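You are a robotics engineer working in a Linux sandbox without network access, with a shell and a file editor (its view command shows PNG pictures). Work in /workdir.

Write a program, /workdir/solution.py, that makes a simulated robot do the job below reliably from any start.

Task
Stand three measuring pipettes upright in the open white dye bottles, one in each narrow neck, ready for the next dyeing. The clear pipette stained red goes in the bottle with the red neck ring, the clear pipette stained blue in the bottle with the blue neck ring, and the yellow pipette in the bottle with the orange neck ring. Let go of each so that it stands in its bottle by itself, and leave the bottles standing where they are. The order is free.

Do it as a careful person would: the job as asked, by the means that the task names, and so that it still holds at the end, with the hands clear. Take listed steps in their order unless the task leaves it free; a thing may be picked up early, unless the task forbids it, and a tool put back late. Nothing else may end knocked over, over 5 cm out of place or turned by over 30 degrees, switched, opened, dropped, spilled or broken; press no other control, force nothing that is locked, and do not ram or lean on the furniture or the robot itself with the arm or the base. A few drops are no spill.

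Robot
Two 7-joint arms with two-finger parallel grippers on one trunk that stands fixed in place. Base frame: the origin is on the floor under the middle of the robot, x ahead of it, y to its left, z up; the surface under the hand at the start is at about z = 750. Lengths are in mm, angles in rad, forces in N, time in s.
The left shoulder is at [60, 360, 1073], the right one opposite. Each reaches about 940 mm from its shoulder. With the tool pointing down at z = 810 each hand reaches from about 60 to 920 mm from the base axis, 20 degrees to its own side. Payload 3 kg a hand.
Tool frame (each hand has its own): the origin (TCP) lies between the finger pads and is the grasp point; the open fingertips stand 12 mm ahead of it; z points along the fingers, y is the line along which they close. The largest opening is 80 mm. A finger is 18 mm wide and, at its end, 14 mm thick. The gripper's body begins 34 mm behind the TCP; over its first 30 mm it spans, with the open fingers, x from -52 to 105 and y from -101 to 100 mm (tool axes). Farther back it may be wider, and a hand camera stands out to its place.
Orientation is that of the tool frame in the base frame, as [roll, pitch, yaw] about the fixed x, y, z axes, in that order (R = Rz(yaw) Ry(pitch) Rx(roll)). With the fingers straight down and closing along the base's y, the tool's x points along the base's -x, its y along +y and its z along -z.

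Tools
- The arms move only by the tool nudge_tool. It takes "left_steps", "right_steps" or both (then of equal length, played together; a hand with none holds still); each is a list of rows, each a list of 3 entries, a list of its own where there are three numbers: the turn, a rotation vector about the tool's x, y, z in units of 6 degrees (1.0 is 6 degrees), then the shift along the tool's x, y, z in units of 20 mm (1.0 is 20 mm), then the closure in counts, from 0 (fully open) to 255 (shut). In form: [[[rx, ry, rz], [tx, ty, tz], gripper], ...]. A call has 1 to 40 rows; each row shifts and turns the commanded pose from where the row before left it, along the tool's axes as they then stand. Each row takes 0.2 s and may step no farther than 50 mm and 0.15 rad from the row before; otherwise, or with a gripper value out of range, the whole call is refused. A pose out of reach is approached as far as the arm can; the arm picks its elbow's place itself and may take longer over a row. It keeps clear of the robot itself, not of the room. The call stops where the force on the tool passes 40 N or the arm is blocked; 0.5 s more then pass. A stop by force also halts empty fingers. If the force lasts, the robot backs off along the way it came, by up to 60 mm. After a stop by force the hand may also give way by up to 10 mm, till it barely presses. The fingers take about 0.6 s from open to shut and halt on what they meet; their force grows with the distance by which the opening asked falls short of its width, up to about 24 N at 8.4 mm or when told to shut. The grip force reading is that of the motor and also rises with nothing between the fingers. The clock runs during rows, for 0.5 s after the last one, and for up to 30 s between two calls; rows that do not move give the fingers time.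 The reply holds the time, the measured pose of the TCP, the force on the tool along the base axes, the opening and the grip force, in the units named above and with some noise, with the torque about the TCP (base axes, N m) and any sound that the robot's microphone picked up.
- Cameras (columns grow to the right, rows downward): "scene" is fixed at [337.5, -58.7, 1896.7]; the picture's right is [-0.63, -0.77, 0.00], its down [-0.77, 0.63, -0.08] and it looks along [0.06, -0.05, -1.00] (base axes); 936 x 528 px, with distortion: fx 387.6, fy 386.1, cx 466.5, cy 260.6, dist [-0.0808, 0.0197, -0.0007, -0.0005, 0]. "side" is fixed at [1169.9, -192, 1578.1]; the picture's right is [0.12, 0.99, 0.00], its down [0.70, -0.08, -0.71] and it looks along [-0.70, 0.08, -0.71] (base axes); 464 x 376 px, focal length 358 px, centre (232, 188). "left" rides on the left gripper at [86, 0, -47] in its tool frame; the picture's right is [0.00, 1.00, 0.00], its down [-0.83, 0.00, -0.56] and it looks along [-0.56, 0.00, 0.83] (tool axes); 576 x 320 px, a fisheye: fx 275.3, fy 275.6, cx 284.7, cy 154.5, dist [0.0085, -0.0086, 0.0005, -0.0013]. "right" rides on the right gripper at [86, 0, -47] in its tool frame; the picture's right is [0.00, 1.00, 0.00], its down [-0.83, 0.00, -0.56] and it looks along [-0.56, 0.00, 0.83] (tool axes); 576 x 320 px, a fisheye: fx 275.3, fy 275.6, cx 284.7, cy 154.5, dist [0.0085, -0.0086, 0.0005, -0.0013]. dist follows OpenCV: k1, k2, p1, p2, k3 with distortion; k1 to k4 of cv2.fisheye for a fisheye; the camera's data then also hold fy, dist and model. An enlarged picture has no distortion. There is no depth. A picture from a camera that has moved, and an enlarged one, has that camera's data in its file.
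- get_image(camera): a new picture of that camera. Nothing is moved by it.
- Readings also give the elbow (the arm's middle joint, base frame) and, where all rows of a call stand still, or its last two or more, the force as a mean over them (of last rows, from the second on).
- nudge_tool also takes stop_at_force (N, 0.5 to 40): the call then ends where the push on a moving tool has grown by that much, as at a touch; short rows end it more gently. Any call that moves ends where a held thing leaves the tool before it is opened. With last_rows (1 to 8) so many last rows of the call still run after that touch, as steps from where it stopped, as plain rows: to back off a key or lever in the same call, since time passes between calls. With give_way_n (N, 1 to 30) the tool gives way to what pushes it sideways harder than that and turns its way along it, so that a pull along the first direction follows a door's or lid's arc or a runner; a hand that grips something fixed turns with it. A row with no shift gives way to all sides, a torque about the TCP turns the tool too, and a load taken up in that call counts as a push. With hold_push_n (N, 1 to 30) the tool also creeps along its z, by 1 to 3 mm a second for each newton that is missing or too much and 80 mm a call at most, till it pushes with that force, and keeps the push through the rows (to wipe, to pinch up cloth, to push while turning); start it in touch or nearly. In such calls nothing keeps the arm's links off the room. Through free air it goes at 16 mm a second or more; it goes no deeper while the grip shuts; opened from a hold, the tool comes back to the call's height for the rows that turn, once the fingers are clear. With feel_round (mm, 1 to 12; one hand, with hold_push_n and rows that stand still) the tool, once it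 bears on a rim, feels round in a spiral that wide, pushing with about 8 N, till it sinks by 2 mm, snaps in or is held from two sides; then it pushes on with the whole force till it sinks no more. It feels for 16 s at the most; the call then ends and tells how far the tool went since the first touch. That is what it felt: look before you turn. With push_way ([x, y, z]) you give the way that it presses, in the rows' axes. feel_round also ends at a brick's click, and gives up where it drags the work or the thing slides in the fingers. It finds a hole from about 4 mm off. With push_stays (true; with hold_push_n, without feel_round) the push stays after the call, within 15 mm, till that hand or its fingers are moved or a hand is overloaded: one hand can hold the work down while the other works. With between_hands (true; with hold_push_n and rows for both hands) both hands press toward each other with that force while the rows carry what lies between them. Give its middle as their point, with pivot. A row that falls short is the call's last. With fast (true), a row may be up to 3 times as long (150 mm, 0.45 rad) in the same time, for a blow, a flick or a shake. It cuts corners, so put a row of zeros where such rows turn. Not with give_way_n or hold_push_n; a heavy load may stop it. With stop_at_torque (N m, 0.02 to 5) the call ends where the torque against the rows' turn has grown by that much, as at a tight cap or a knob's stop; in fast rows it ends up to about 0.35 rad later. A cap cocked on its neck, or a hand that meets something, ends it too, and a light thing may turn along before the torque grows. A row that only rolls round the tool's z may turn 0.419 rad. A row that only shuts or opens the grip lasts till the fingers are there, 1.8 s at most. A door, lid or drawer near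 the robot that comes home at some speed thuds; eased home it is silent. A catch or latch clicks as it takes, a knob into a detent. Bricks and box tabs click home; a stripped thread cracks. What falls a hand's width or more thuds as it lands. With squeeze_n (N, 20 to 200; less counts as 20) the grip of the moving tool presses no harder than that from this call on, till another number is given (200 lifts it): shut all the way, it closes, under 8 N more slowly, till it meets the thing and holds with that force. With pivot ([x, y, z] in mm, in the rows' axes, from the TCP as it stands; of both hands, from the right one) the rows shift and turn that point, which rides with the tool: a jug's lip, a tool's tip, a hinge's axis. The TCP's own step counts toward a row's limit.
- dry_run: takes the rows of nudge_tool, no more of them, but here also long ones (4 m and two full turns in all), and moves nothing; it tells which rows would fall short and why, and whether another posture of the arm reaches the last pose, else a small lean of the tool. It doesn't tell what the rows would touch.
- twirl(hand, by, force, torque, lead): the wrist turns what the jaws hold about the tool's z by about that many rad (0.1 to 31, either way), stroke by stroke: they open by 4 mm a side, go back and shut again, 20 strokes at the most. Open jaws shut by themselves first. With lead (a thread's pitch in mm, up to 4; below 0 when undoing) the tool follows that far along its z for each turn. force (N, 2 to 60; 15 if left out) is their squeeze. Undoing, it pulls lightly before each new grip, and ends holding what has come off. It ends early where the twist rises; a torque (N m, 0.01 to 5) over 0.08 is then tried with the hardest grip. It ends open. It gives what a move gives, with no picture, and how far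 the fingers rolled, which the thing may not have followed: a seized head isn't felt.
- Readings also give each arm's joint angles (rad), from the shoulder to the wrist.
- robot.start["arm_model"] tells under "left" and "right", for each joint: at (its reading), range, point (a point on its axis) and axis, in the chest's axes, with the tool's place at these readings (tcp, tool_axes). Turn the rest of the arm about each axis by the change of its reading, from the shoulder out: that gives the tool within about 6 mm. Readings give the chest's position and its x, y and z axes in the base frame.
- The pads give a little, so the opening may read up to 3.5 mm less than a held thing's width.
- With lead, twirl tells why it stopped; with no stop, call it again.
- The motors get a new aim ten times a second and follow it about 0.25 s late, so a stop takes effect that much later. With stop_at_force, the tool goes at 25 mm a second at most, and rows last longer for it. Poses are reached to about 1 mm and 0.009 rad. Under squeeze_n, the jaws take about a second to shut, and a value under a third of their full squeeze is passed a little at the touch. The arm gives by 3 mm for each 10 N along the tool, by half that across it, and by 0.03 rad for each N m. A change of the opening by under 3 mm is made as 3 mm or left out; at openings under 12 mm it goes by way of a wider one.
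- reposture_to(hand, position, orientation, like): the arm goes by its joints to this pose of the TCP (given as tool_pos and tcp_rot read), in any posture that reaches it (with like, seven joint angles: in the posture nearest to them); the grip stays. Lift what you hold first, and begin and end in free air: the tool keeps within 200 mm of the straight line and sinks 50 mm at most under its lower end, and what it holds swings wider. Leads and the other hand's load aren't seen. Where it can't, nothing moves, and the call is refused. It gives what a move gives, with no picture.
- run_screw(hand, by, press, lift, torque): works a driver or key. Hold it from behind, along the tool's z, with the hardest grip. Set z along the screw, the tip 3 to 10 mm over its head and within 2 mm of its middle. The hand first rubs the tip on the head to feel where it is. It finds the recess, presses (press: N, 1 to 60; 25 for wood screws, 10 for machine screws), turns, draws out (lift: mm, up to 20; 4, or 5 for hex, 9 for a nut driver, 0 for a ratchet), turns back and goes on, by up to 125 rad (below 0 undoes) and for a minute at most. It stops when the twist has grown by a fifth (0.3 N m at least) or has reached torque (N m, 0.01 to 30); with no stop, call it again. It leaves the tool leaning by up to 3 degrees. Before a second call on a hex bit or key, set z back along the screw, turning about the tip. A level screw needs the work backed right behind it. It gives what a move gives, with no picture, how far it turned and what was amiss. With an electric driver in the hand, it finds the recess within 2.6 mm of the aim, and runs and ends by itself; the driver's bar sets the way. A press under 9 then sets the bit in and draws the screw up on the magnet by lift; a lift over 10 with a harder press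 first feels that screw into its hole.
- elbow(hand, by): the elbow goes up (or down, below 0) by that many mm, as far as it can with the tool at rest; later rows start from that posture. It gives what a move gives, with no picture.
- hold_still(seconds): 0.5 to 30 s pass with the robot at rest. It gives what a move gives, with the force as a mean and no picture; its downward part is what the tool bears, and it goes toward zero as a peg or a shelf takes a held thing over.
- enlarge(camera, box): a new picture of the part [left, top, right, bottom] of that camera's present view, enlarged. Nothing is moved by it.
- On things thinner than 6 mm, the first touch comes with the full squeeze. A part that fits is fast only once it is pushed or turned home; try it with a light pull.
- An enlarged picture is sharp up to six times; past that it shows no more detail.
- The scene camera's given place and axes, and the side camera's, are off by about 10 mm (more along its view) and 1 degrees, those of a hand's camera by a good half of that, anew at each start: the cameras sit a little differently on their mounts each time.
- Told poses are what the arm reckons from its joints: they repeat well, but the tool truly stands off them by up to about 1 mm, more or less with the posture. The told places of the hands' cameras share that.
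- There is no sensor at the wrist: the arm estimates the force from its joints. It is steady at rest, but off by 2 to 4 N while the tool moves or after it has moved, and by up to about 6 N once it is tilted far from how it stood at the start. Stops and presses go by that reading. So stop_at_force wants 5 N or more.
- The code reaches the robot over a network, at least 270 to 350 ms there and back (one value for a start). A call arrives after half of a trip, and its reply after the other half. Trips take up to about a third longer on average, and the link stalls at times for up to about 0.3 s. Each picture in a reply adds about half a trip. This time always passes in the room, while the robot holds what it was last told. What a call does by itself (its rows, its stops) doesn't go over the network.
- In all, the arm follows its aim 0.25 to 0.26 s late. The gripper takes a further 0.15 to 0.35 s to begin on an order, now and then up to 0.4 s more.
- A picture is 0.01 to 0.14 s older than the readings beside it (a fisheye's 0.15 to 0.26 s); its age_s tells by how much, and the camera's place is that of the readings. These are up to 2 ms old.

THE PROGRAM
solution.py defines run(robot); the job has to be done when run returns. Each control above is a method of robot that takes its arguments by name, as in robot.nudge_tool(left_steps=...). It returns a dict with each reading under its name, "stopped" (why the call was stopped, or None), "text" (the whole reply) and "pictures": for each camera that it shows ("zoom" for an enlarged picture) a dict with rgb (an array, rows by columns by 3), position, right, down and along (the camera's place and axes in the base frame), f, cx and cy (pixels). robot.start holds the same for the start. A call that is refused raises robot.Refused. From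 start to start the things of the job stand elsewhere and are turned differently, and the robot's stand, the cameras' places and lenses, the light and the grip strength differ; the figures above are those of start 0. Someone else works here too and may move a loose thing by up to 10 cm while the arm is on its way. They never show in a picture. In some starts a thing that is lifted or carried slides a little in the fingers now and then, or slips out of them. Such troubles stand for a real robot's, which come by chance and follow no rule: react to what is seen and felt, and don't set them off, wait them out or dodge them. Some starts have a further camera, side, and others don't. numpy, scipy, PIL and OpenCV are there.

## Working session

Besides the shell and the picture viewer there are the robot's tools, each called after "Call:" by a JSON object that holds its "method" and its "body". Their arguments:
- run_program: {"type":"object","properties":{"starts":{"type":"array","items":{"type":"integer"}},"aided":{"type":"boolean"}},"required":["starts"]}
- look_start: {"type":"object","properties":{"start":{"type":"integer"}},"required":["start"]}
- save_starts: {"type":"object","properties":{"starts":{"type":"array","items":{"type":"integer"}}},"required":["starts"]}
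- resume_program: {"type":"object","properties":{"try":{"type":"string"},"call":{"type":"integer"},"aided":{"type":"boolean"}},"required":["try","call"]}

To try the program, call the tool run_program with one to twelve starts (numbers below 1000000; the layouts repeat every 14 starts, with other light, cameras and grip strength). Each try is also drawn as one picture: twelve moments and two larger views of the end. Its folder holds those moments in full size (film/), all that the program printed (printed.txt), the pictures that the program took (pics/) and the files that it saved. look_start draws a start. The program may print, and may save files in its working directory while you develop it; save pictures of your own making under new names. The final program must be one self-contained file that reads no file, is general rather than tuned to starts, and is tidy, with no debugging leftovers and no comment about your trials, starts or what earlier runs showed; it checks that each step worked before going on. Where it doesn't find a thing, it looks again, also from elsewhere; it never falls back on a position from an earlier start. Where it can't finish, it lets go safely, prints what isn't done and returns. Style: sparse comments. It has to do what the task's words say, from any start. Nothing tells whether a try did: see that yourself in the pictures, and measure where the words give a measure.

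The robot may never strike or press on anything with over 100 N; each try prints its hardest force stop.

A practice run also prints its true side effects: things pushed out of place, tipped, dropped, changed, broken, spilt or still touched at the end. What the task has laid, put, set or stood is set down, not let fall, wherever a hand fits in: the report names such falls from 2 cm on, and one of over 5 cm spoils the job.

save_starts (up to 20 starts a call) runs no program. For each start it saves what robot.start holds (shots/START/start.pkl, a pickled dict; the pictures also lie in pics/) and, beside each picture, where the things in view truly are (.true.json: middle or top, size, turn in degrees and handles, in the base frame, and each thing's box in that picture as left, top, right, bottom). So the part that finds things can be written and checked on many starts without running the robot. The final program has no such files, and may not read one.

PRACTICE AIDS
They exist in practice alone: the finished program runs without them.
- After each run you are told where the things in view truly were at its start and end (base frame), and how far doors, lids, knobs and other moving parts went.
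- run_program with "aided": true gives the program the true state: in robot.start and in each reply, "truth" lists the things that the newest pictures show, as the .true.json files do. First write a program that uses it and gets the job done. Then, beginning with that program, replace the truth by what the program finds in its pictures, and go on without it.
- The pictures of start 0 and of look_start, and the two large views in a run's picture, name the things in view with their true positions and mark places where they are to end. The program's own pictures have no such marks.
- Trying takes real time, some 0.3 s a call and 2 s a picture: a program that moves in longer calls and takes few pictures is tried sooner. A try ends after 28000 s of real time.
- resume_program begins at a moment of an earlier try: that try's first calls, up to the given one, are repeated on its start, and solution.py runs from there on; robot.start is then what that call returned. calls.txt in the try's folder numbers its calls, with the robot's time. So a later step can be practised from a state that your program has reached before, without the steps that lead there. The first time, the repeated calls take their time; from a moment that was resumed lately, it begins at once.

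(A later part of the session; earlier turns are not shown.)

```bash
cd /workdir && cat src/10_base.py src/20_body.py src/30_view.py
```

```text
"""Stand the red, blue and yellow pipettes in their dye bottles. Lengths in mm, angles in rad."""
import collections
import contextlib
import itertools

import cv2
import numpy as np
from scipy import fft
from scipy.spatial.transform import Rotation

SIDES = ("left", "right")
OTHER = {"left": "right", "right": "left"}
UP = np.array([0.0, 0.0, 1.0])
TABLE = 750.0
rad = np.radians

# Pipette: radius against the place along its axis, from the tip (-74) to the bulb's end (74).
PROFILE = np.array([(-74, 1.1), (-66, 1.65), (-56, 2.8), (-48, 3.45), (-42, 3.7), (29, 3.7), (33, 5.1),
                    (36, 6.2), (40, 6.6), (66, 6.6), (70, 5.7), (73, 3.5), (74, 1.2)])
HALF = 74.0
BULB_FROM, BULB, CAP = 34.0, 54.0, 67.5

# Bottle: radii, and depths under its rim.
BOTTLE_HEIGHT, BOTTLE_DEPTH = 116.0, 112.0
BORE, NECK, RING, BODY = 11.6, 13.0, 15.6, 21.7
RING_DROP, SHOULDER_DROP = 17.3, 40.0

STAIN_HUES = {"red": (-40, 2), "blue": (188, 240), "yellow": (38, 76)}
RING_HUES = {"red": (-30, 8), "blue": (198, 245), "orange": (13, 38)}
BOTTLE_FOR = {"red": "red", "blue": "blue", "yellow": "orange"}

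# Handling: where the bulb is held, finger openings, and the lengths of the short straight moves.
BULB_GRIP = 56.0
TAKING_OPENING, RELEASE_OPENING = 40.0, 48.0
APPROACH, HOVER = 24.0, 20.0
SQUEEZE, TOUCH = 20, 6
HANDOVER_COST = 4.0

Grip = collections.namedtuple("Grip", "cost p R inward opening load kind")
Standing = collections.namedtuple("Standing", "cost p R q fall")


class Setback(Exception):
    """A step did not work out; the caller looks again and plans anew."""


class NoWay(Setback):
    """A move was not made, since no free way leads there."""


def unit(v):
    v = np.asarray(v, float)
    return v / np.maximum(np.linalg.norm(v, axis=-1, keepdims=True), 1e-9)


def turn(vector):
    return Rotation.from_rotvec(vector).as_matrix()


def turn_between(a, b):
    normal = np.cross(a, b)
    return turn(unit(normal) * np.arctan2(np.linalg.norm(normal), np.dot(a, b)))


def heading(azimuth, elevation=0.0):
    azimuth, elevation = np.broadcast_arrays(azimuth, elevation)
    return np.stack([np.cos(azimuth) * np.cos(elevation), np.sin(azimuth) * np.cos(elevation),
                     np.sin(elevation)], -1)


def across(axis):
    """Two unit vectors square to the axis, the first of them level."""
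    first = unit(np.cross(UP if abs(axis[2]) < 0.95 else [1.0, 0.0, 0.0], axis))
    return first, np.cross(axis, first)


def grid(*ranges):
    return np.array(list(itertools.product(*ranges)), float)


def radius_at(u):
    return np.interp(u, *PROFILE.T)


class Rod:
    """A pipette's pose: its middle, and its axis from the tip to the bulb."""

    def __init__(self, middle, axis, score=0.0):
        self.middle, self.axis, self.score = np.asarray(middle, float), unit(axis), score

    def at(self, u):
        return self.middle + np.multiply.outer(u, self.axis)

    def place_of(self, point):
        return (point - self.middle) @ self.axis

    def to_tool(self, p, R):
        return Rod(R.T @ (self.middle - p), R.T @ self.axis, self.score)

    def from_tool(self, p, R):
        return Rod(p + R @ self.middle, R @ self.axis, self.score)

    def distance(self, other):
        ends = np.array([-HALF, HALF])
        return np.linalg.norm(self.at(ends) - other.at(ends), axis=1).max()


# ---------------------------------------------------------------- the robot's body

def finger_boxes(opening):
    """Boxes are rows of (x0, x1, y0, y1, z0, z1) in the tool frame."""
    w = opening / 2
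    one = np.array([(-9, 9, w, w + 14, -9, 12), (-10, 10, w + 6, w + 19, -12, -5),
                    (-11, 11, w + 7, w + 27, -34, -12)], float)
    return np.vstack([one, one[:, [0, 1, 3, 2, 4, 5]] * [1, 1, -1, -1, 1, 1]])


PALM_BOXES = np.array([(-21, 21, -102, 102, -108, -34), (-53, -21, -17, 17, -84, -34),
                       (72, 108, -17, 17, -88, -43), (21, 72, -7, 7, -98, -62),
                       (-36, 36, -100, 100, -160, -110), (-47, 47, -47, 47, -290, -100)], float)


def box_skin(boxes, step):
    points = []
    for box in boxes:
        ticks = [np.linspace(lo, hi, int(np.ceil((hi - lo) / step)) + 1) for lo, hi in box.reshape(3, 2)]
        cloud = grid(*ticks)
        points.append(cloud[((cloud == box[0::2]) | (cloud == box[1::2])).any(1)])
    return np.vstack(points)


def box_distance(points, boxes):
    out = np.maximum(np.maximum(boxes[:, 0::2] - points[..., None, :], points[..., None, :] - boxes[:, 1::2]), 0)
    return np.linalg.norm(out, axis=-1).min(-1)


PALM_SKIN = np.vstack([box_skin(PALM_BOXES[:4], 9), box_skin(PALM_BOXES[4:], 30)])
HAND_BALLS = np.array([(0, y, -72, 44) for y in (-70, -25, 25, 70)] + [(0, y, -10, 26) for y in (-35, 0, 35)]
                      + [(88, 0, -65, 30), (0, -55, -120, 45), (0, 55, -120, 45)]
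                      + [(0, 0, z, 52) for z in (-140, -190, -240)], float)


def finger_skin(opening, closed=None):
    """Points on the fingers, and with closed on all that they sweep while shutting so far."""
    openings = [opening] if closed is None else np.linspace(closed, opening, 3)
    return np.vstack([box_skin(finger_boxes(width), 4.5) for width in openings])


def hand_boxes(opening):
    return np.vstack([finger_boxes(opening), PALM_BOXES])


def place(p, R, points):
    """Tool-frame points in the base frame, for a batch of poses."""
    return p[:, None] + points @ R.transpose(0, 2, 1)


class Arm:
    def __init__(self, start, side):
        model = start["arm_model"][side]
        origin, axes = np.array(start["chest position"]), np.array(start["chest axes"])
        self.side = side
        self.zero = np.array(model["at"])
        self.low, self.high = np.array(model["range"]).T
        self.points = np.array(model["point"]) @ axes + origin
        self.axes = unit(np.array(model["axis"]) @ axes)
        self.cross = np.array([np.cross(np.eye(3), a) for a in self.axes])
        self.tcp = np.array(model["tcp"]) @ axes + origin
        self.tool = Rotation.from_matrix((np.array(model["tool_axes"]) @ axes).T).as_matrix()
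        self.shoulder, self.mast = self.points[0], (origin - 120 * axes[0])[:2]
        self.opening = 80.0
        self.load = None
        self.read(start)

    def read(self, reply):
        self.p = np.array(reply[self.side + "_tool_pos"], float)
        self.R = Rotation.from_euler("xyz", reply[self.side + "_tcp_rot"]).as_matrix()
        self.q = np.array(reply[self.side + "_joint angles"], float)
        self.width = reply[self.side + "_grip_width"]

    def holds(self):
        return self.opening == 0 and 3.5 < self.width < 2 * radius_at(BULB) + 4

    def held(self):
        return self.load.from_tool(self.p, self.R)

    def forward(self, q):
        """Tool places and turns, and the joints' points and axes, for a batch of postures."""
        q = np.atleast_2d(q)
        R, t = np.tile(np.eye(3), (len(q), 1, 1)), np.zeros((len(q), 3))
        points, axes = [], []
        for i, K in enumerate(self.cross):
            points.append(R @ self.points[i] + t)
            axes.append(R @ self.axes[i])
            angle = (q[:, i] - self.zero[i])[:, None, None]
            R = R @ (np.eye(3) + np.sin(angle) * K + (1 - np.cos(angle)) * (K @ K))
            t = points[-1] - R @ self.points[i]
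        return R @ self.tcp + t, R @ self.tool, np.stack(points, 1), np.stack(axes, 1)

    def inverse(self, p, R, q, rounds=50, margin=0.12):
        """Damped least squares from the postures q; gives the postures and whether they arrived."""
        q = np.array(q, float)
        low, high = self.low + margin, self.high - margin
        low[3] = max(low[3], 0.62)
        q = np.clip(q, low, high)
        p, R = np.broadcast_to(p, (len(q), 3)), np.broadcast_to(R, (len(q), 3, 3))
        busy = np.arange(len(q))
        for _ in range(rounds):
            now, turned, points, axes = self.forward(q[busy])
            error = np.hstack([(p[busy] - now) / 300,
                               Rotation.from_matrix(R[busy] @ turned.transpose(0, 2, 1)).as_rotvec()])
            far = np.linalg.norm(error, axis=1) > 1.5e-3
            busy, error = busy[far], error[far]
            if not len(busy):
                break
            J = np.concatenate([np.cross(axes, now[:, None] - points) / 300, axes], 2)[far]
            pull = (J @ error[..., None])[..., 0]
            J = J * ~((q[busy] <= low) & (pull < 0) | (q[busy] >= high) & (pull > 0))[..., None]
            step = (J @ np.linalg.solve(J.transpose(0, 2, 1) @ J + 1e-3 * np.eye(6), error[..., None]))[..., 0]
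            step *= np.minimum(1, 0.4 / (np.abs(step).max(1, keepdims=True) + 1e-9))
            q[busy] = np.clip(q[busy] + step, low, high)
        arrived = np.ones(len(q), bool)
        arrived[busy] = False
        return q, arrived

    def seeds(self, p, R):
        """For each pose, a few elbow-up postures that roughly face it."""
        wrist = p - 200 * R[:, :, 2] - self.shoulder
        facing = np.arctan2(wrist[:, 1], wrist[:, 0]) * np.sign(self.axes[0, 2])
        q = np.zeros((len(p), 4, 7)) + [0, 0.1, 0, 2.0, 0, 1.0, 0]
        q[:, :, 0] = facing[:, None]
        q[:, :, 6] = [-2.9, -0.8, 1.3, 0]
        q[:, 3] = self.q
        return q

    def strain(self, q):
        """How awkward postures are: near a joint's end, stretched, or with the elbow swung out."""
        room = np.minimum(q - self.low, self.high - q)
        return ((np.maximum(0.5 - room, 0) ** 2).sum(1) * 8 + np.maximum(1.1 - q[:, 3], 0) ** 2 * 4
                + 0.25 * q[:, 2] ** 2 + 0.1 * q[:, 4] ** 2)

    def balls(self, q, with_load=False):
        """The arm, the hand and what it holds as spheres: centres for each posture, and radii."""
        p, R, points, axes = self.forward(q)
        shoulder, upper, elbow, wrist, hinge = points[:, 0], points[:, 2], points[:, 3], points[:, 4], axes[:, 5]
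        links = [(shoulder, 85), ((shoulder + upper) / 2, 70), (upper, 70), (elbow, 80),
                 (0.7 * elbow + 0.3 * wrist, 70), (0.45 * elbow + 0.55 * wrist, 75), (0.22 * elbow + 0.78 * wrist, 80),
                 (wrist - 55 * hinge, 62), (wrist + 55 * hinge, 62)]
        hand = HAND_BALLS
        if with_load and self.load:
            hand = np.vstack([hand, np.column_stack([self.load.at(np.linspace(-HALF, HALF, 7)), np.full(7, 8)])])
        centres = np.concatenate([np.stack([c for c, _ in links], 1), place(p, R, hand[:, :3])], 1)
        return centres, np.concatenate([[r for _, r in links], hand[:, 3]])


LINK_BALLS = slice(0, 9)


def arms_gap(arm, q, other, other_q, hands=True):
    """The least gap between the two arms; without hands, the one between the two hands is left out."""
    (a, ra), (b, rb) = arm.balls(q, with_load=True), other.balls(other_q, with_load=True)
    gaps = np.linalg.norm(a[:, :, None] - b[:, None], axis=-1) - ra[:, None] - rb
    if not hands:
        gaps[:, LINK_BALLS.stop:, LINK_BALLS.stop:] = np.inf
    return gaps.min((1, 2))


def own_gap(arm, q):
    """The least gap to the mast between the arms, and between the hand and its own arm's base and upper arm."""
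    centres, radii = arm.balls(q)
    base = np.concatenate([centres[:, :3], centres[:, :1] - [0, 0, 150], centres[:, :1] - [0, 0, 280]], 1)
    gaps = np.linalg.norm(centres[:, LINK_BALLS.stop:, None] - base[:, None], axis=-1)
    mast = np.linalg.norm(centres[..., :2] - arm.mast, axis=-1) - radii - 90
    return np.minimum((gaps - radii[LINK_BALLS.stop:, None] - 80).min((1, 2)), mast.min(1))


# ---------------------------------------------------------------- pictures

class Camera:
    """A hand's camera: where it is told to sit, and the corrections found by calibration."""

    def __init__(self, shot, arm):
        self.lens = {key: shot[key] for key in ("f", "cx", "cy")}
        self.size = np.array(shot["rgb"].shape[1::-1])
        self.offset = arm.R.T @ (shot["position"] - arm.p)
        self.axes = arm.R.T @ np.column_stack([shot["right"], shot["down"], shot["along"]])
        self.axes = Rotation.from_matrix(self.axes).as_matrix()
        self.error = np.zeros(6)
        self.gains = np.ones(3)

    def box_round(self, arm, points, margin=0.0):
        """The square of the fisheye picture that holds these points."""
        d = (np.atleast_2d(points) - arm.p - arm.R @ self.offset) @ (arm.R @ self.axes)
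        side = np.maximum(np.hypot(d[:, 0], d[:, 1]), 1e-6)
        pixels = d[:, :2] * (self.lens["f"] * np.arctan2(side, d[:, 2]) / side)[:, None]
        pixels += [self.lens["cx"], self.lens["cy"]]
        half = np.ptp(pixels, axis=0).max() / 2 + margin * self.lens["f"] / np.linalg.norm(d, axis=1).mean()
        half = np.clip(half, 40, self.size[1] / 2 - 12)
        middle = np.clip((pixels.min(0) + pixels.max(0)) / 2, half, self.size - half - 1)
        return [int(v) for v in (*(middle - half), *(middle + half))]


class View:
    """An enlarged, and so undistorted, picture from a hand's camera."""

    def __init__(self, shot, camera, tool, opening):
        self.camera, self.raw = camera, shot["rgb"]
        self.f, self.centre = shot["f"], np.array([shot["cx"], shot["cy"]])
        self.told = np.array(shot["position"], float)
        self.told_axes = Rotation.from_matrix(
            np.column_stack([shot["right"], shot["down"], shot["along"]])).as_matrix()
        self.tool, self.opening = tool, opening
        self.settle()

    def settle(self):
        """Apply the camera's calibration."""
        self.position = self.told + self.told_axes @ self.camera.error[:3]
        self.axes = self.told_axes @ turn(self.camera.error[3:])
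        self.rgb = (self.raw * self.camera.gains).astype(np.float32)
        self.fields = {}
        self.seen = np.ones(self.raw.shape[:2], np.uint8)
        p, R = self.tool
        for box in finger_boxes(self.opening) + [-2, 2, 0, 2, 0, 2]:
            corners = self.project(p + grid(*box.reshape(3, 2)) @ R.T)
            cv2.fillConvexPoly(self.seen, cv2.convexHull(corners.astype(np.int32)), 0)

    def project(self, points):
        d = (points - self.position) @ self.axes
        return self.centre + self.f * d[..., :2] / np.maximum(d[..., 2:], 1.0)

    def rays(self, pixels):
        """Directions in the camera's own axes."""
        return unit(np.concatenate([(pixels - self.centre) / self.f, np.ones((len(pixels), 1))], 1))

    def pixel_size(self, point):
        return (point - self.position) @ self.axes[:, 2] / self.f

    def sample(self, image, points):
        return pick(image, self.project(points))

    def shows(self, points):
        return self.sample(self.seen, points) > 0

    def edges(self, blur):
        """The edge field, smoothed over that many pixels."""
        blur = round(2 * blur) / 2
        if blur not in self.fields:
            field = edge_field(self.rgb) if blur == 0 else cv2.GaussianBlur(self.edges(0), (0, 0), blur)
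            self.fields[blur] = field * self.seen[..., None]
        return self.fields[blur]

    def footprint(self, z):
        """The bounds (x0, y0, x1, y1) of what the picture shows of a level plane."""
        rays = self.rays(grid((0, self.raw.shape[1]), (0, self.raw.shape[0]))) @ self.axes.T
        corners = self.position + rays * ((z - self.position[2]) / np.minimum(rays[:, 2:], -0.5))
        return np.concatenate([corners[:, :2].min(0), corners[:, :2].max(0)])

    def homography(self, z):
        """From x and y on a level plane to pixels."""
        K = np.array([[self.f, 0, self.centre[0]], [0, self.f, self.centre[1]], [0, 0, 1]])
        return K @ self.axes.T @ np.column_stack([[1, 0, 0], [0, 1, 0], z * UP - self.position])

    def flatten(self, image, bounds, z, cell):
        """The image as seen from above on a level plane; columns run along x and rows along y."""
        size = tuple(int(n) for n in (np.array(bounds[2:]) - bounds[:2]) / cell)
        return warp(image, self.homography(z) @ [[cell, 0, bounds[0]], [0, cell, bounds[1]], [0, 0, 1]], size)


def warp(image, source_of, size):
    return cv2.warpPerspective(image, source_of, size, flags=cv2.INTER_LINEAR | cv2.WARP_INVERSE_MAP)


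def pick(image, pixels):
    """The image's values at these pixels; zero outside."""
    flat = pixels.reshape(-1, 2).astype(np.float32)
    padded = np.vstack([flat, np.zeros((-len(flat) % 1024, 2), np.float32)]).reshape(-1, 1024, 2)
    values = cv2.remap(image, padded, None, cv2.INTER_LINEAR)
    return values.reshape(-1, *image.shape[2:])[:len(flat)].reshape(pixels.shape[:-1] + image.shape[2:])


def edge_field(rgb):
    """For each pixel the doubled angle of the colour gradient, as a vector that saturates at length 1."""
    smooth = cv2.GaussianBlur(np.sqrt(rgb + 8) * 16, (0, 0), 0.9)
    gx, gy = (cv2.Sobel(smooth, cv2.CV_32F, *order, scale=1 / 8) for order in ((1, 0), (0, 1)))
    xx, yy, xy = (gx * gx).sum(-1), (gy * gy).sum(-1), (gx * gy).sum(-1)
    energy = xx + yy
    floor = max(8 * np.percentile(energy[energy > 0], 30), 4.0)
    nearby = cv2.dilate(energy, cv2.getStructuringElement(cv2.MORPH_ELLIPSE, (5, 5)))
    return (np.dstack([xx - yy, 2 * xy]) / (nearby + floor)[..., None]).astype(np.float32)
```

```bash
cd /workdir && cat src/35_calib.py src/40_find.py
```

```text
# ---------------------------------------------------------------- calibration

def landmarks(view):
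    """Rays to the picture's distinct spots, and how these look from above."""
    level, cell = TABLE + 15, 0.8
    bounds = view.footprint(level)
    grey = cv2.cvtColor(np.sqrt(view.raw / np.float32(255)), cv2.COLOR_RGB2GRAY)
    flat = (255 * view.flatten(grey, bounds, level, cell)).astype(np.uint8)
    mask = cv2.erode(view.flatten(view.seen, bounds, level, cell), np.ones((15, 15), np.uint8))
    spots = cv2.SIFT_create(1500, contrastThreshold=0.008, edgeThreshold=6).detect(flat, mask)
    upright = {spot.pt: cv2.KeyPoint(*spot.pt, spot.size, 0) for spot in spots if spot.size < 12}
    spots, looks = cv2.SIFT_create().compute(flat, list(upright.values()))
    if looks is None:
        return np.zeros((0, 3)), np.zeros((0, 128), np.float32)
    points = np.array([(*(bounds[:2] + cell * (np.array(spot.pt) - 0.25)), level) for spot in spots])
    return view.rays(view.project(points)), unit(np.sqrt(looks)).astype(np.float32)


def meet(a, ray_a, b, ray_b):
    """Where two rays pass closest, and by how much they miss."""
    normal = np.cross(ray_a, ray_b)
    size = np.maximum((normal ** 2).sum(-1), 1e-9)
    along = (np.cross(b - a, ray_b) * normal).sum(-1) / size
    miss = ((b - a) * normal).sum(-1) / np.sqrt(size)
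    return a + along[..., None] * ray_a + 0.5 * miss[..., None] * unit(normal), miss


class Calibration:
    """Fits how the cameras truly sit, so that rays to the same spot meet."""

    SPREAD = np.array([5.0] * 3 + [0.008] * 3)

    def __init__(self, cameras):
        self.cameras = cameras
        self.views, self.marks, self.matches = [], [], {}

    def add(self, views):
        known = len(self.views)
        self.views += views
        self.marks += [landmarks(view) for view in views]
        pairs = [(i, j) for j in range(known, len(self.views)) for i in range(j)
                 if np.linalg.norm(self.views[i].told - self.views[j].told) > 50]
        for gate in (4.0,) if known else (22.0, 4.0):
            self.matches.update({pair: self.match(*pair, gate) for pair in pairs})
            self.solve(gate)

    def match(self, i, j, gate):
        (rays_a, looks_a), (rays_b, looks_b) = self.marks[i], self.marks[j]
        likeness = looks_a @ looks_b.T
        a, b = np.nonzero(likeness > 0.88)
        order = np.argsort(-likeness[a, b])
        a, b = a[order], b[order]
        point, miss = meet(self.views[i].position, rays_a[a] @ self.views[i].axes.T,
                           self.views[j].position, rays_b[b] @ self.views[j].axes.T)
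        keep = (np.abs(miss) < gate) & (np.abs(point[:, 2] - TABLE - 40) < 55 + 2 * gate)
        a, b = a[keep], b[keep]
        best = np.intersect1d(np.unique(a, return_index=True)[1], np.unique(b, return_index=True)[1])[:80]
        return np.column_stack([np.full(len(best), i), rays_a[a[best]], np.full(len(best), j), rays_b[b[best]]])

    def solve(self, gate):
        groups = [rows for rows in self.matches.values() if len(rows) >= 10]
        if len(groups) < 6:
            raise Setback("the pictures have too little in common to calibrate the cameras")
        rows = np.vstack(groups)
        share = np.concatenate([np.full(len(group), 4 / (len(group) + 20)) for group in groups])
        owner = [self.cameras.index(view.camera) for view in self.views]
        told, told_axes = np.array([v.told for v in self.views]), np.array([v.told_axes for v in self.views])

        def crossings(x):
            error = (x.reshape(-1, 6) * self.SPREAD)[owner]
            position = told + np.einsum("nij,nj->ni", told_axes, error[:, :3])
            axes = told_axes @ turn(error[:, 3:])
            ends = [(position[i], np.einsum("nij,nj->ni", axes[i], rays))
                    for i, rays in ((rows[:, 0].astype(int), rows[:, 1:4]), (rows[:, 4].astype(int), rows[:, 5:]))]
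            points, miss = meet(*ends[0], *ends[1])
            return np.concatenate([miss, points[:, 2] - TABLE - 0.5])

        x = np.concatenate([camera.error / self.SPREAD for camera in self.cameras])
        for scale in np.geomspace(gate / 2, 1.0, 8):
            misses = crossings(x)
            slopes = np.column_stack([crossings(x + 1e-3 * e) - misses for e in np.eye(len(x))]) / 1e-3
            meets, lies = 1 / (1 + (misses.reshape(2, -1) / [[scale], [2 * scale]]) ** 2)
            weights = np.concatenate([share * meets, 0.03 * share * meets * lies ** 2])
            x -= np.linalg.solve(slopes.T * weights @ slopes + np.eye(len(x)), slopes.T * weights @ misses + x)
        for camera, error in zip(self.cameras, x.reshape(-1, 6) * self.SPREAD):
            camera.error = error
        for view in self.views:
            view.settle()


def balance_colours(camera, views):
    """Set the camera's gains so that what is nearly grey comes out grey."""
    pixels = np.vstack([view.raw[::4, ::4].reshape(-1, 3) for view in views if view.camera is camera]) + 1.0
    pixels = pixels[(pixels.min(1) > 35) & (pixels.max(1) < 245)]
    tint = np.log(pixels) - np.log(pixels).mean(1, keepdims=True)
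    cast = np.zeros(3)
    for reach in (0.25, 0.15, 0.1):
        cast = np.median(tint[np.linalg.norm(tint - cast, axis=1) < reach], axis=0)
    camera.gains = np.exp(-cast)


# ---------------------------------------------------------------- finding the pipettes

def pipette_outline(step):
    """Rows of (place along the axis, radius, angle of the outward normal from the side towards the bulb's end)."""
    u = np.arange(-HALF + 2, CAP, step)
    lean = -np.arctan((radius_at(u + 1) - radius_at(u - 1)) / 2)
    side = np.column_stack([u - radius_at(u) * np.tan(lean), radius_at(u) / np.cos(lean), lean])
    cap = grid([CAP], [HALF - CAP], np.linspace(0.3, np.pi - 0.3, int(25 / step) + 2))
    return np.vstack([side, side * [1, 1, -1] + [0, 0, np.pi], cap])


def pipette_template(step):
    """The outline with weights, and with negative ones beside and beyond it, where a mere streak has edges too."""
    own = pipette_outline(step)
    own = own[own[:, 0] > -45]
    weights = np.select([own[:, 0] == CAP, own[:, 0] > BULB_FROM], [2.5, 1.0], 0.35)
    weights /= weights.sum()
    beyond = grid(np.arange(78, 98, step), [6.8], [0, np.pi])
    return (np.vstack([own, own + [0, 3.5, 0], beyond]),
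            np.concatenate([weights, -0.25 * weights, np.full(len(beyond), -0.3 / len(beyond))]))


OUTLINE = pipette_outline(2.0)


def edge_support(view, points, tangents, blur):
    """How well the picture's edges run along these bits of outline; blur is in mm."""
    pixels = view.project(points)
    dx, dy = np.moveaxis(view.project(points + tangents) - pixels, -1, 0)
    field = pick(view.edges(min(blur / view.pixel_size(points.reshape(-1, 3)[0]), 12)), pixels)
    along = (field[..., 0] * (dy * dy - dx * dx) - field[..., 1] * 2 * dx * dy) / (dx * dx + dy * dy + 1e-9)
    return np.maximum(along, 0)


def silhouette(eye, middles, axes, outline):
    u, radius, angle = outline.T[:, None, :, None]
    centres = middles[:, None] + u * axes[:, None]
    side = unit(np.cross(axes, middles - eye))[:, None]
    ahead = np.cross(unit(centres - eye), side)
    return (centres + radius * (np.cos(angle) * side + np.sin(angle) * ahead),
            np.cos(angle) * ahead - np.sin(angle) * side)


def rod_support(views, middles, axes, outline, blur):
    """For each pose and each bit of outline, the support summed over the views."""
    return sum(edge_support(view, *silhouette(view.position, middles, axes, outline), blur) for view in views)


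def climb(score, spread, rounds=7, count=80):
    """Maximise a score of small offsets by sampling round the best so far."""
    random = np.random.default_rng(1)
    middle, shape = np.zeros(len(spread)), np.diag(np.square(spread))
    for _ in range(rounds):
        tries = random.multivariate_normal(middle, shape, count)
        tries[0] = middle
        elite = tries[np.argsort(-score(tries))[:count // 8]]
        shape = 0.3 * shape + 0.7 * (elite - middle).T @ (elite - middle) / len(elite)
        middle = elite.mean(0)
    return middle


def rate_rod(views, rod, outline=OUTLINE):
    """The share of the outline's visible part that lies on edges."""
    shown = sum(view.shows(rod.at(outline[:, 0])).sum() for view in views)
    support = rod_support(views, rod.middle[None], rod.axis[None], outline, 0.0).sum()
    return support / max(shown, 0.75 * len(outline) * min(len(views), 2))


def fit_rod(views, rod, stages=((2.5, 1.5), (0.8, 0.4)), outline=OUTLINE):
    """Move a pipette's pose till its outline lies on the edges in all views; stages are (reach, blur)."""
    weights = np.where(outline[:, 0] == CAP, 2.5, 1.0)
    for reach, blur in stages:
        sides = np.array(across(rod.axis))

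        def poses(x):
            return rod.middle + x[:, :2] @ sides + x[:, 2:3] * rod.axis, unit(rod.axis + x[:, 3:] @ sides / 50)

        best = climb(lambda x: rod_support(views, *poses(x), outline, blur) @ weights, np.full(5, reach))
        rod = Rod(*(part[0] for part in poses(best[None])))
    rod.score = rate_rod(views, rod, outline)
    return rod


def bulb_sightings(views, count=10):
    """For each view the likeliest bulb ends, as a point and a direction on a level plane."""
    size, level = 640, TABLE + 45
    corners, spectra = [], []
    for view in views:
        sight = view.rays(np.array([view.raw.shape[1::-1]]) / 2)[0] @ view.axes.T
        corner = (view.position + sight * (level - view.position[2]) / sight[2])[:2] - size / 2
        bounds = np.concatenate([corner, corner + size + 0.5])
        mask = cv2.erode(view.flatten(view.seen, bounds, level, 1.0), np.ones((7, 7), np.uint8))
        field = edge_field(view.flatten(view.rgb, bounds, level, 1.0)) * mask[..., None]
        corners.append(corner)
        spectra.append(fft.rfft2(field.transpose(2, 0, 1)))
    spectra = np.array(spectra)
    outline, weights = pipette_template(2.0)
    u, radius, lean = outline.T
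    shape = np.column_stack([u - CAP + radius * np.sin(lean), radius * np.cos(lean)])
    best, way = np.zeros((2, len(views), size, size), np.float32)
    for angle in rad(np.arange(0, 360, 4)):
        x, y = np.rint(shape @ turn([0, 0, angle])[:2, :2].T).astype(int).T
        template = np.zeros((2, size, size), np.float32)
        for channel, wave in zip(template, (np.cos, np.sin)):
            np.add.at(channel, (-y, -x), -weights * wave(2 * (angle - lean)))
        match = fft.irfft2((spectra * fft.rfft2(template)).sum(1))
        way[match > best] = angle
        best = np.maximum(best, match)
    for view, corner, match, angles in zip(views, corners, best, way):
        y, x = np.nonzero((match == cv2.dilate(match, np.ones((21, 21), np.uint8))) & (match > 0.15))
        for i in np.argsort(-match[y, x])[:count]:
            yield view, np.array([corner[0] + x[i], corner[1] + y[i], level]), heading(angles[y[i], x[i]])


def find_rods(views, near=None):
    """Everything in the views that is shaped like a pipette, the best first."""
    outline, weights = pipette_template(5.0)

    def best_of(witnesses, ends, axes, blur):
        ends, axes = np.broadcast_arrays(np.atleast_2d(ends), axes)
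        middles = ends - CAP * axes
        support = rod_support(witnesses, middles, axes, outline, blur) @ weights / max(len(witnesses), 2)
        support -= middles[:, 2] - HALF * axes[:, 2] < TABLE - 8
        return Rod(middles[support.argmax()], axes[support.argmax()], support.max())

    def witnesses_of(end, way):
        return [view for view in views if view.shows(np.array([end, end - 40 * way])).all()]

    guesses = []
    for view, point, way in bulb_sightings(views):
        if near is None or np.linalg.norm(point[:2] - near[:2]) < 200:
            sight, z = unit(point - view.position), TABLE + np.arange(4, 100, 2.0)[:, None]
            witnesses = witnesses_of(point, way) or [view]
            guesses.append(best_of(witnesses, point + sight * (z - point[2]) / sight[2], way, 1.2))
    ends, rods = [], []
    for guess in sorted(guesses, key=lambda guess: -guess.score):
        end, azimuth = guess.at(CAP), np.arctan2(guess.axis[1], guess.axis[0])
        witnesses = witnesses_of(end, guess.axis)
        if len(ends) < 14 and witnesses and all(np.linalg.norm(end - other) > 8 for other in ends):
            ends.append(end)
            swerve, rise = rad(grid(np.arange(-48, 49, 2), np.arange(-12, 43, 3))).T
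            rod = fit_rod(witnesses, best_of(witnesses, end, heading(azimuth + swerve, rise), 1.2))
            rods.append(best_of(witnesses, rod.at(CAP), rod.axis, 0.0))
    return sorted(rods, key=lambda rod: -rod.score)


def hue_of(rgb):
    """Hue in degrees, and the spread between the channels."""
    r, g, b = np.moveaxis(rgb, -1, 0)
    return np.degrees(np.arctan2(np.sqrt(3) * (g - b), 2 * r - g - b)), np.ptp(rgb, axis=-1)


def has_hue(rgb, window, least):
    hue, spread = hue_of(rgb)
    return ((hue - window[0]) % 360 < window[1] - window[0]) & (spread > least)


def stains(views, rod):
    """For each colour how well it fits the pipette: yellow all over, or red or blue on the stem alone."""
    u, offset = np.meshgrid(np.r_[-62:-14, 42:66], (-1.2, 0, 1.2))
    fits = []
    for view in views:
        side = unit(np.cross(rod.axis, rod.middle - view.position))
        shown = view.shows(rod.at(u))
        stem, bulb = shown & (u < 0), shown & (u > 0)
        if stem.sum() > 60 and bulb.sum() > 20:
            inner = view.sample(view.rgb, rod.at(u) + offset[..., None] * side)
            beside = [view.sample(view.rgb, rod.at(u) + (sign * (radius_at(u) + 3))[..., None] * side)
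                      for sign in (-1, 1)]
            own = inner - 0.5 * np.array(beside)
            red, blue, yellow = (has_hue(own, window, 0.15 * inner.max(-1)).all(0) for window in STAIN_HUES.values())
            fits.append([red[stem].mean() - red[bulb].mean(), blue[stem].mean() - blue[bulb].mean(),
                         min(yellow[stem].mean(), yellow[bulb].mean())])
    return dict(zip(STAIN_HUES, np.percentile(fits, 65, axis=0) if fits else np.zeros(3)))


def stained(views, rods, colour, least):
    """Those that may be the pipette of this colour, the likeliest first."""
    rated = [(rod, stains(views, rod)) for rod in rods if rod.score > least]
    rated = [(rod, fits[colour]) for rod, fits in rated if fits[colour] >= max(0.15, *fits.values())]
    return [rod for rod, fit in sorted(rated, key=lambda pair: -pair[0].score - 0.3 * pair[1])]
```

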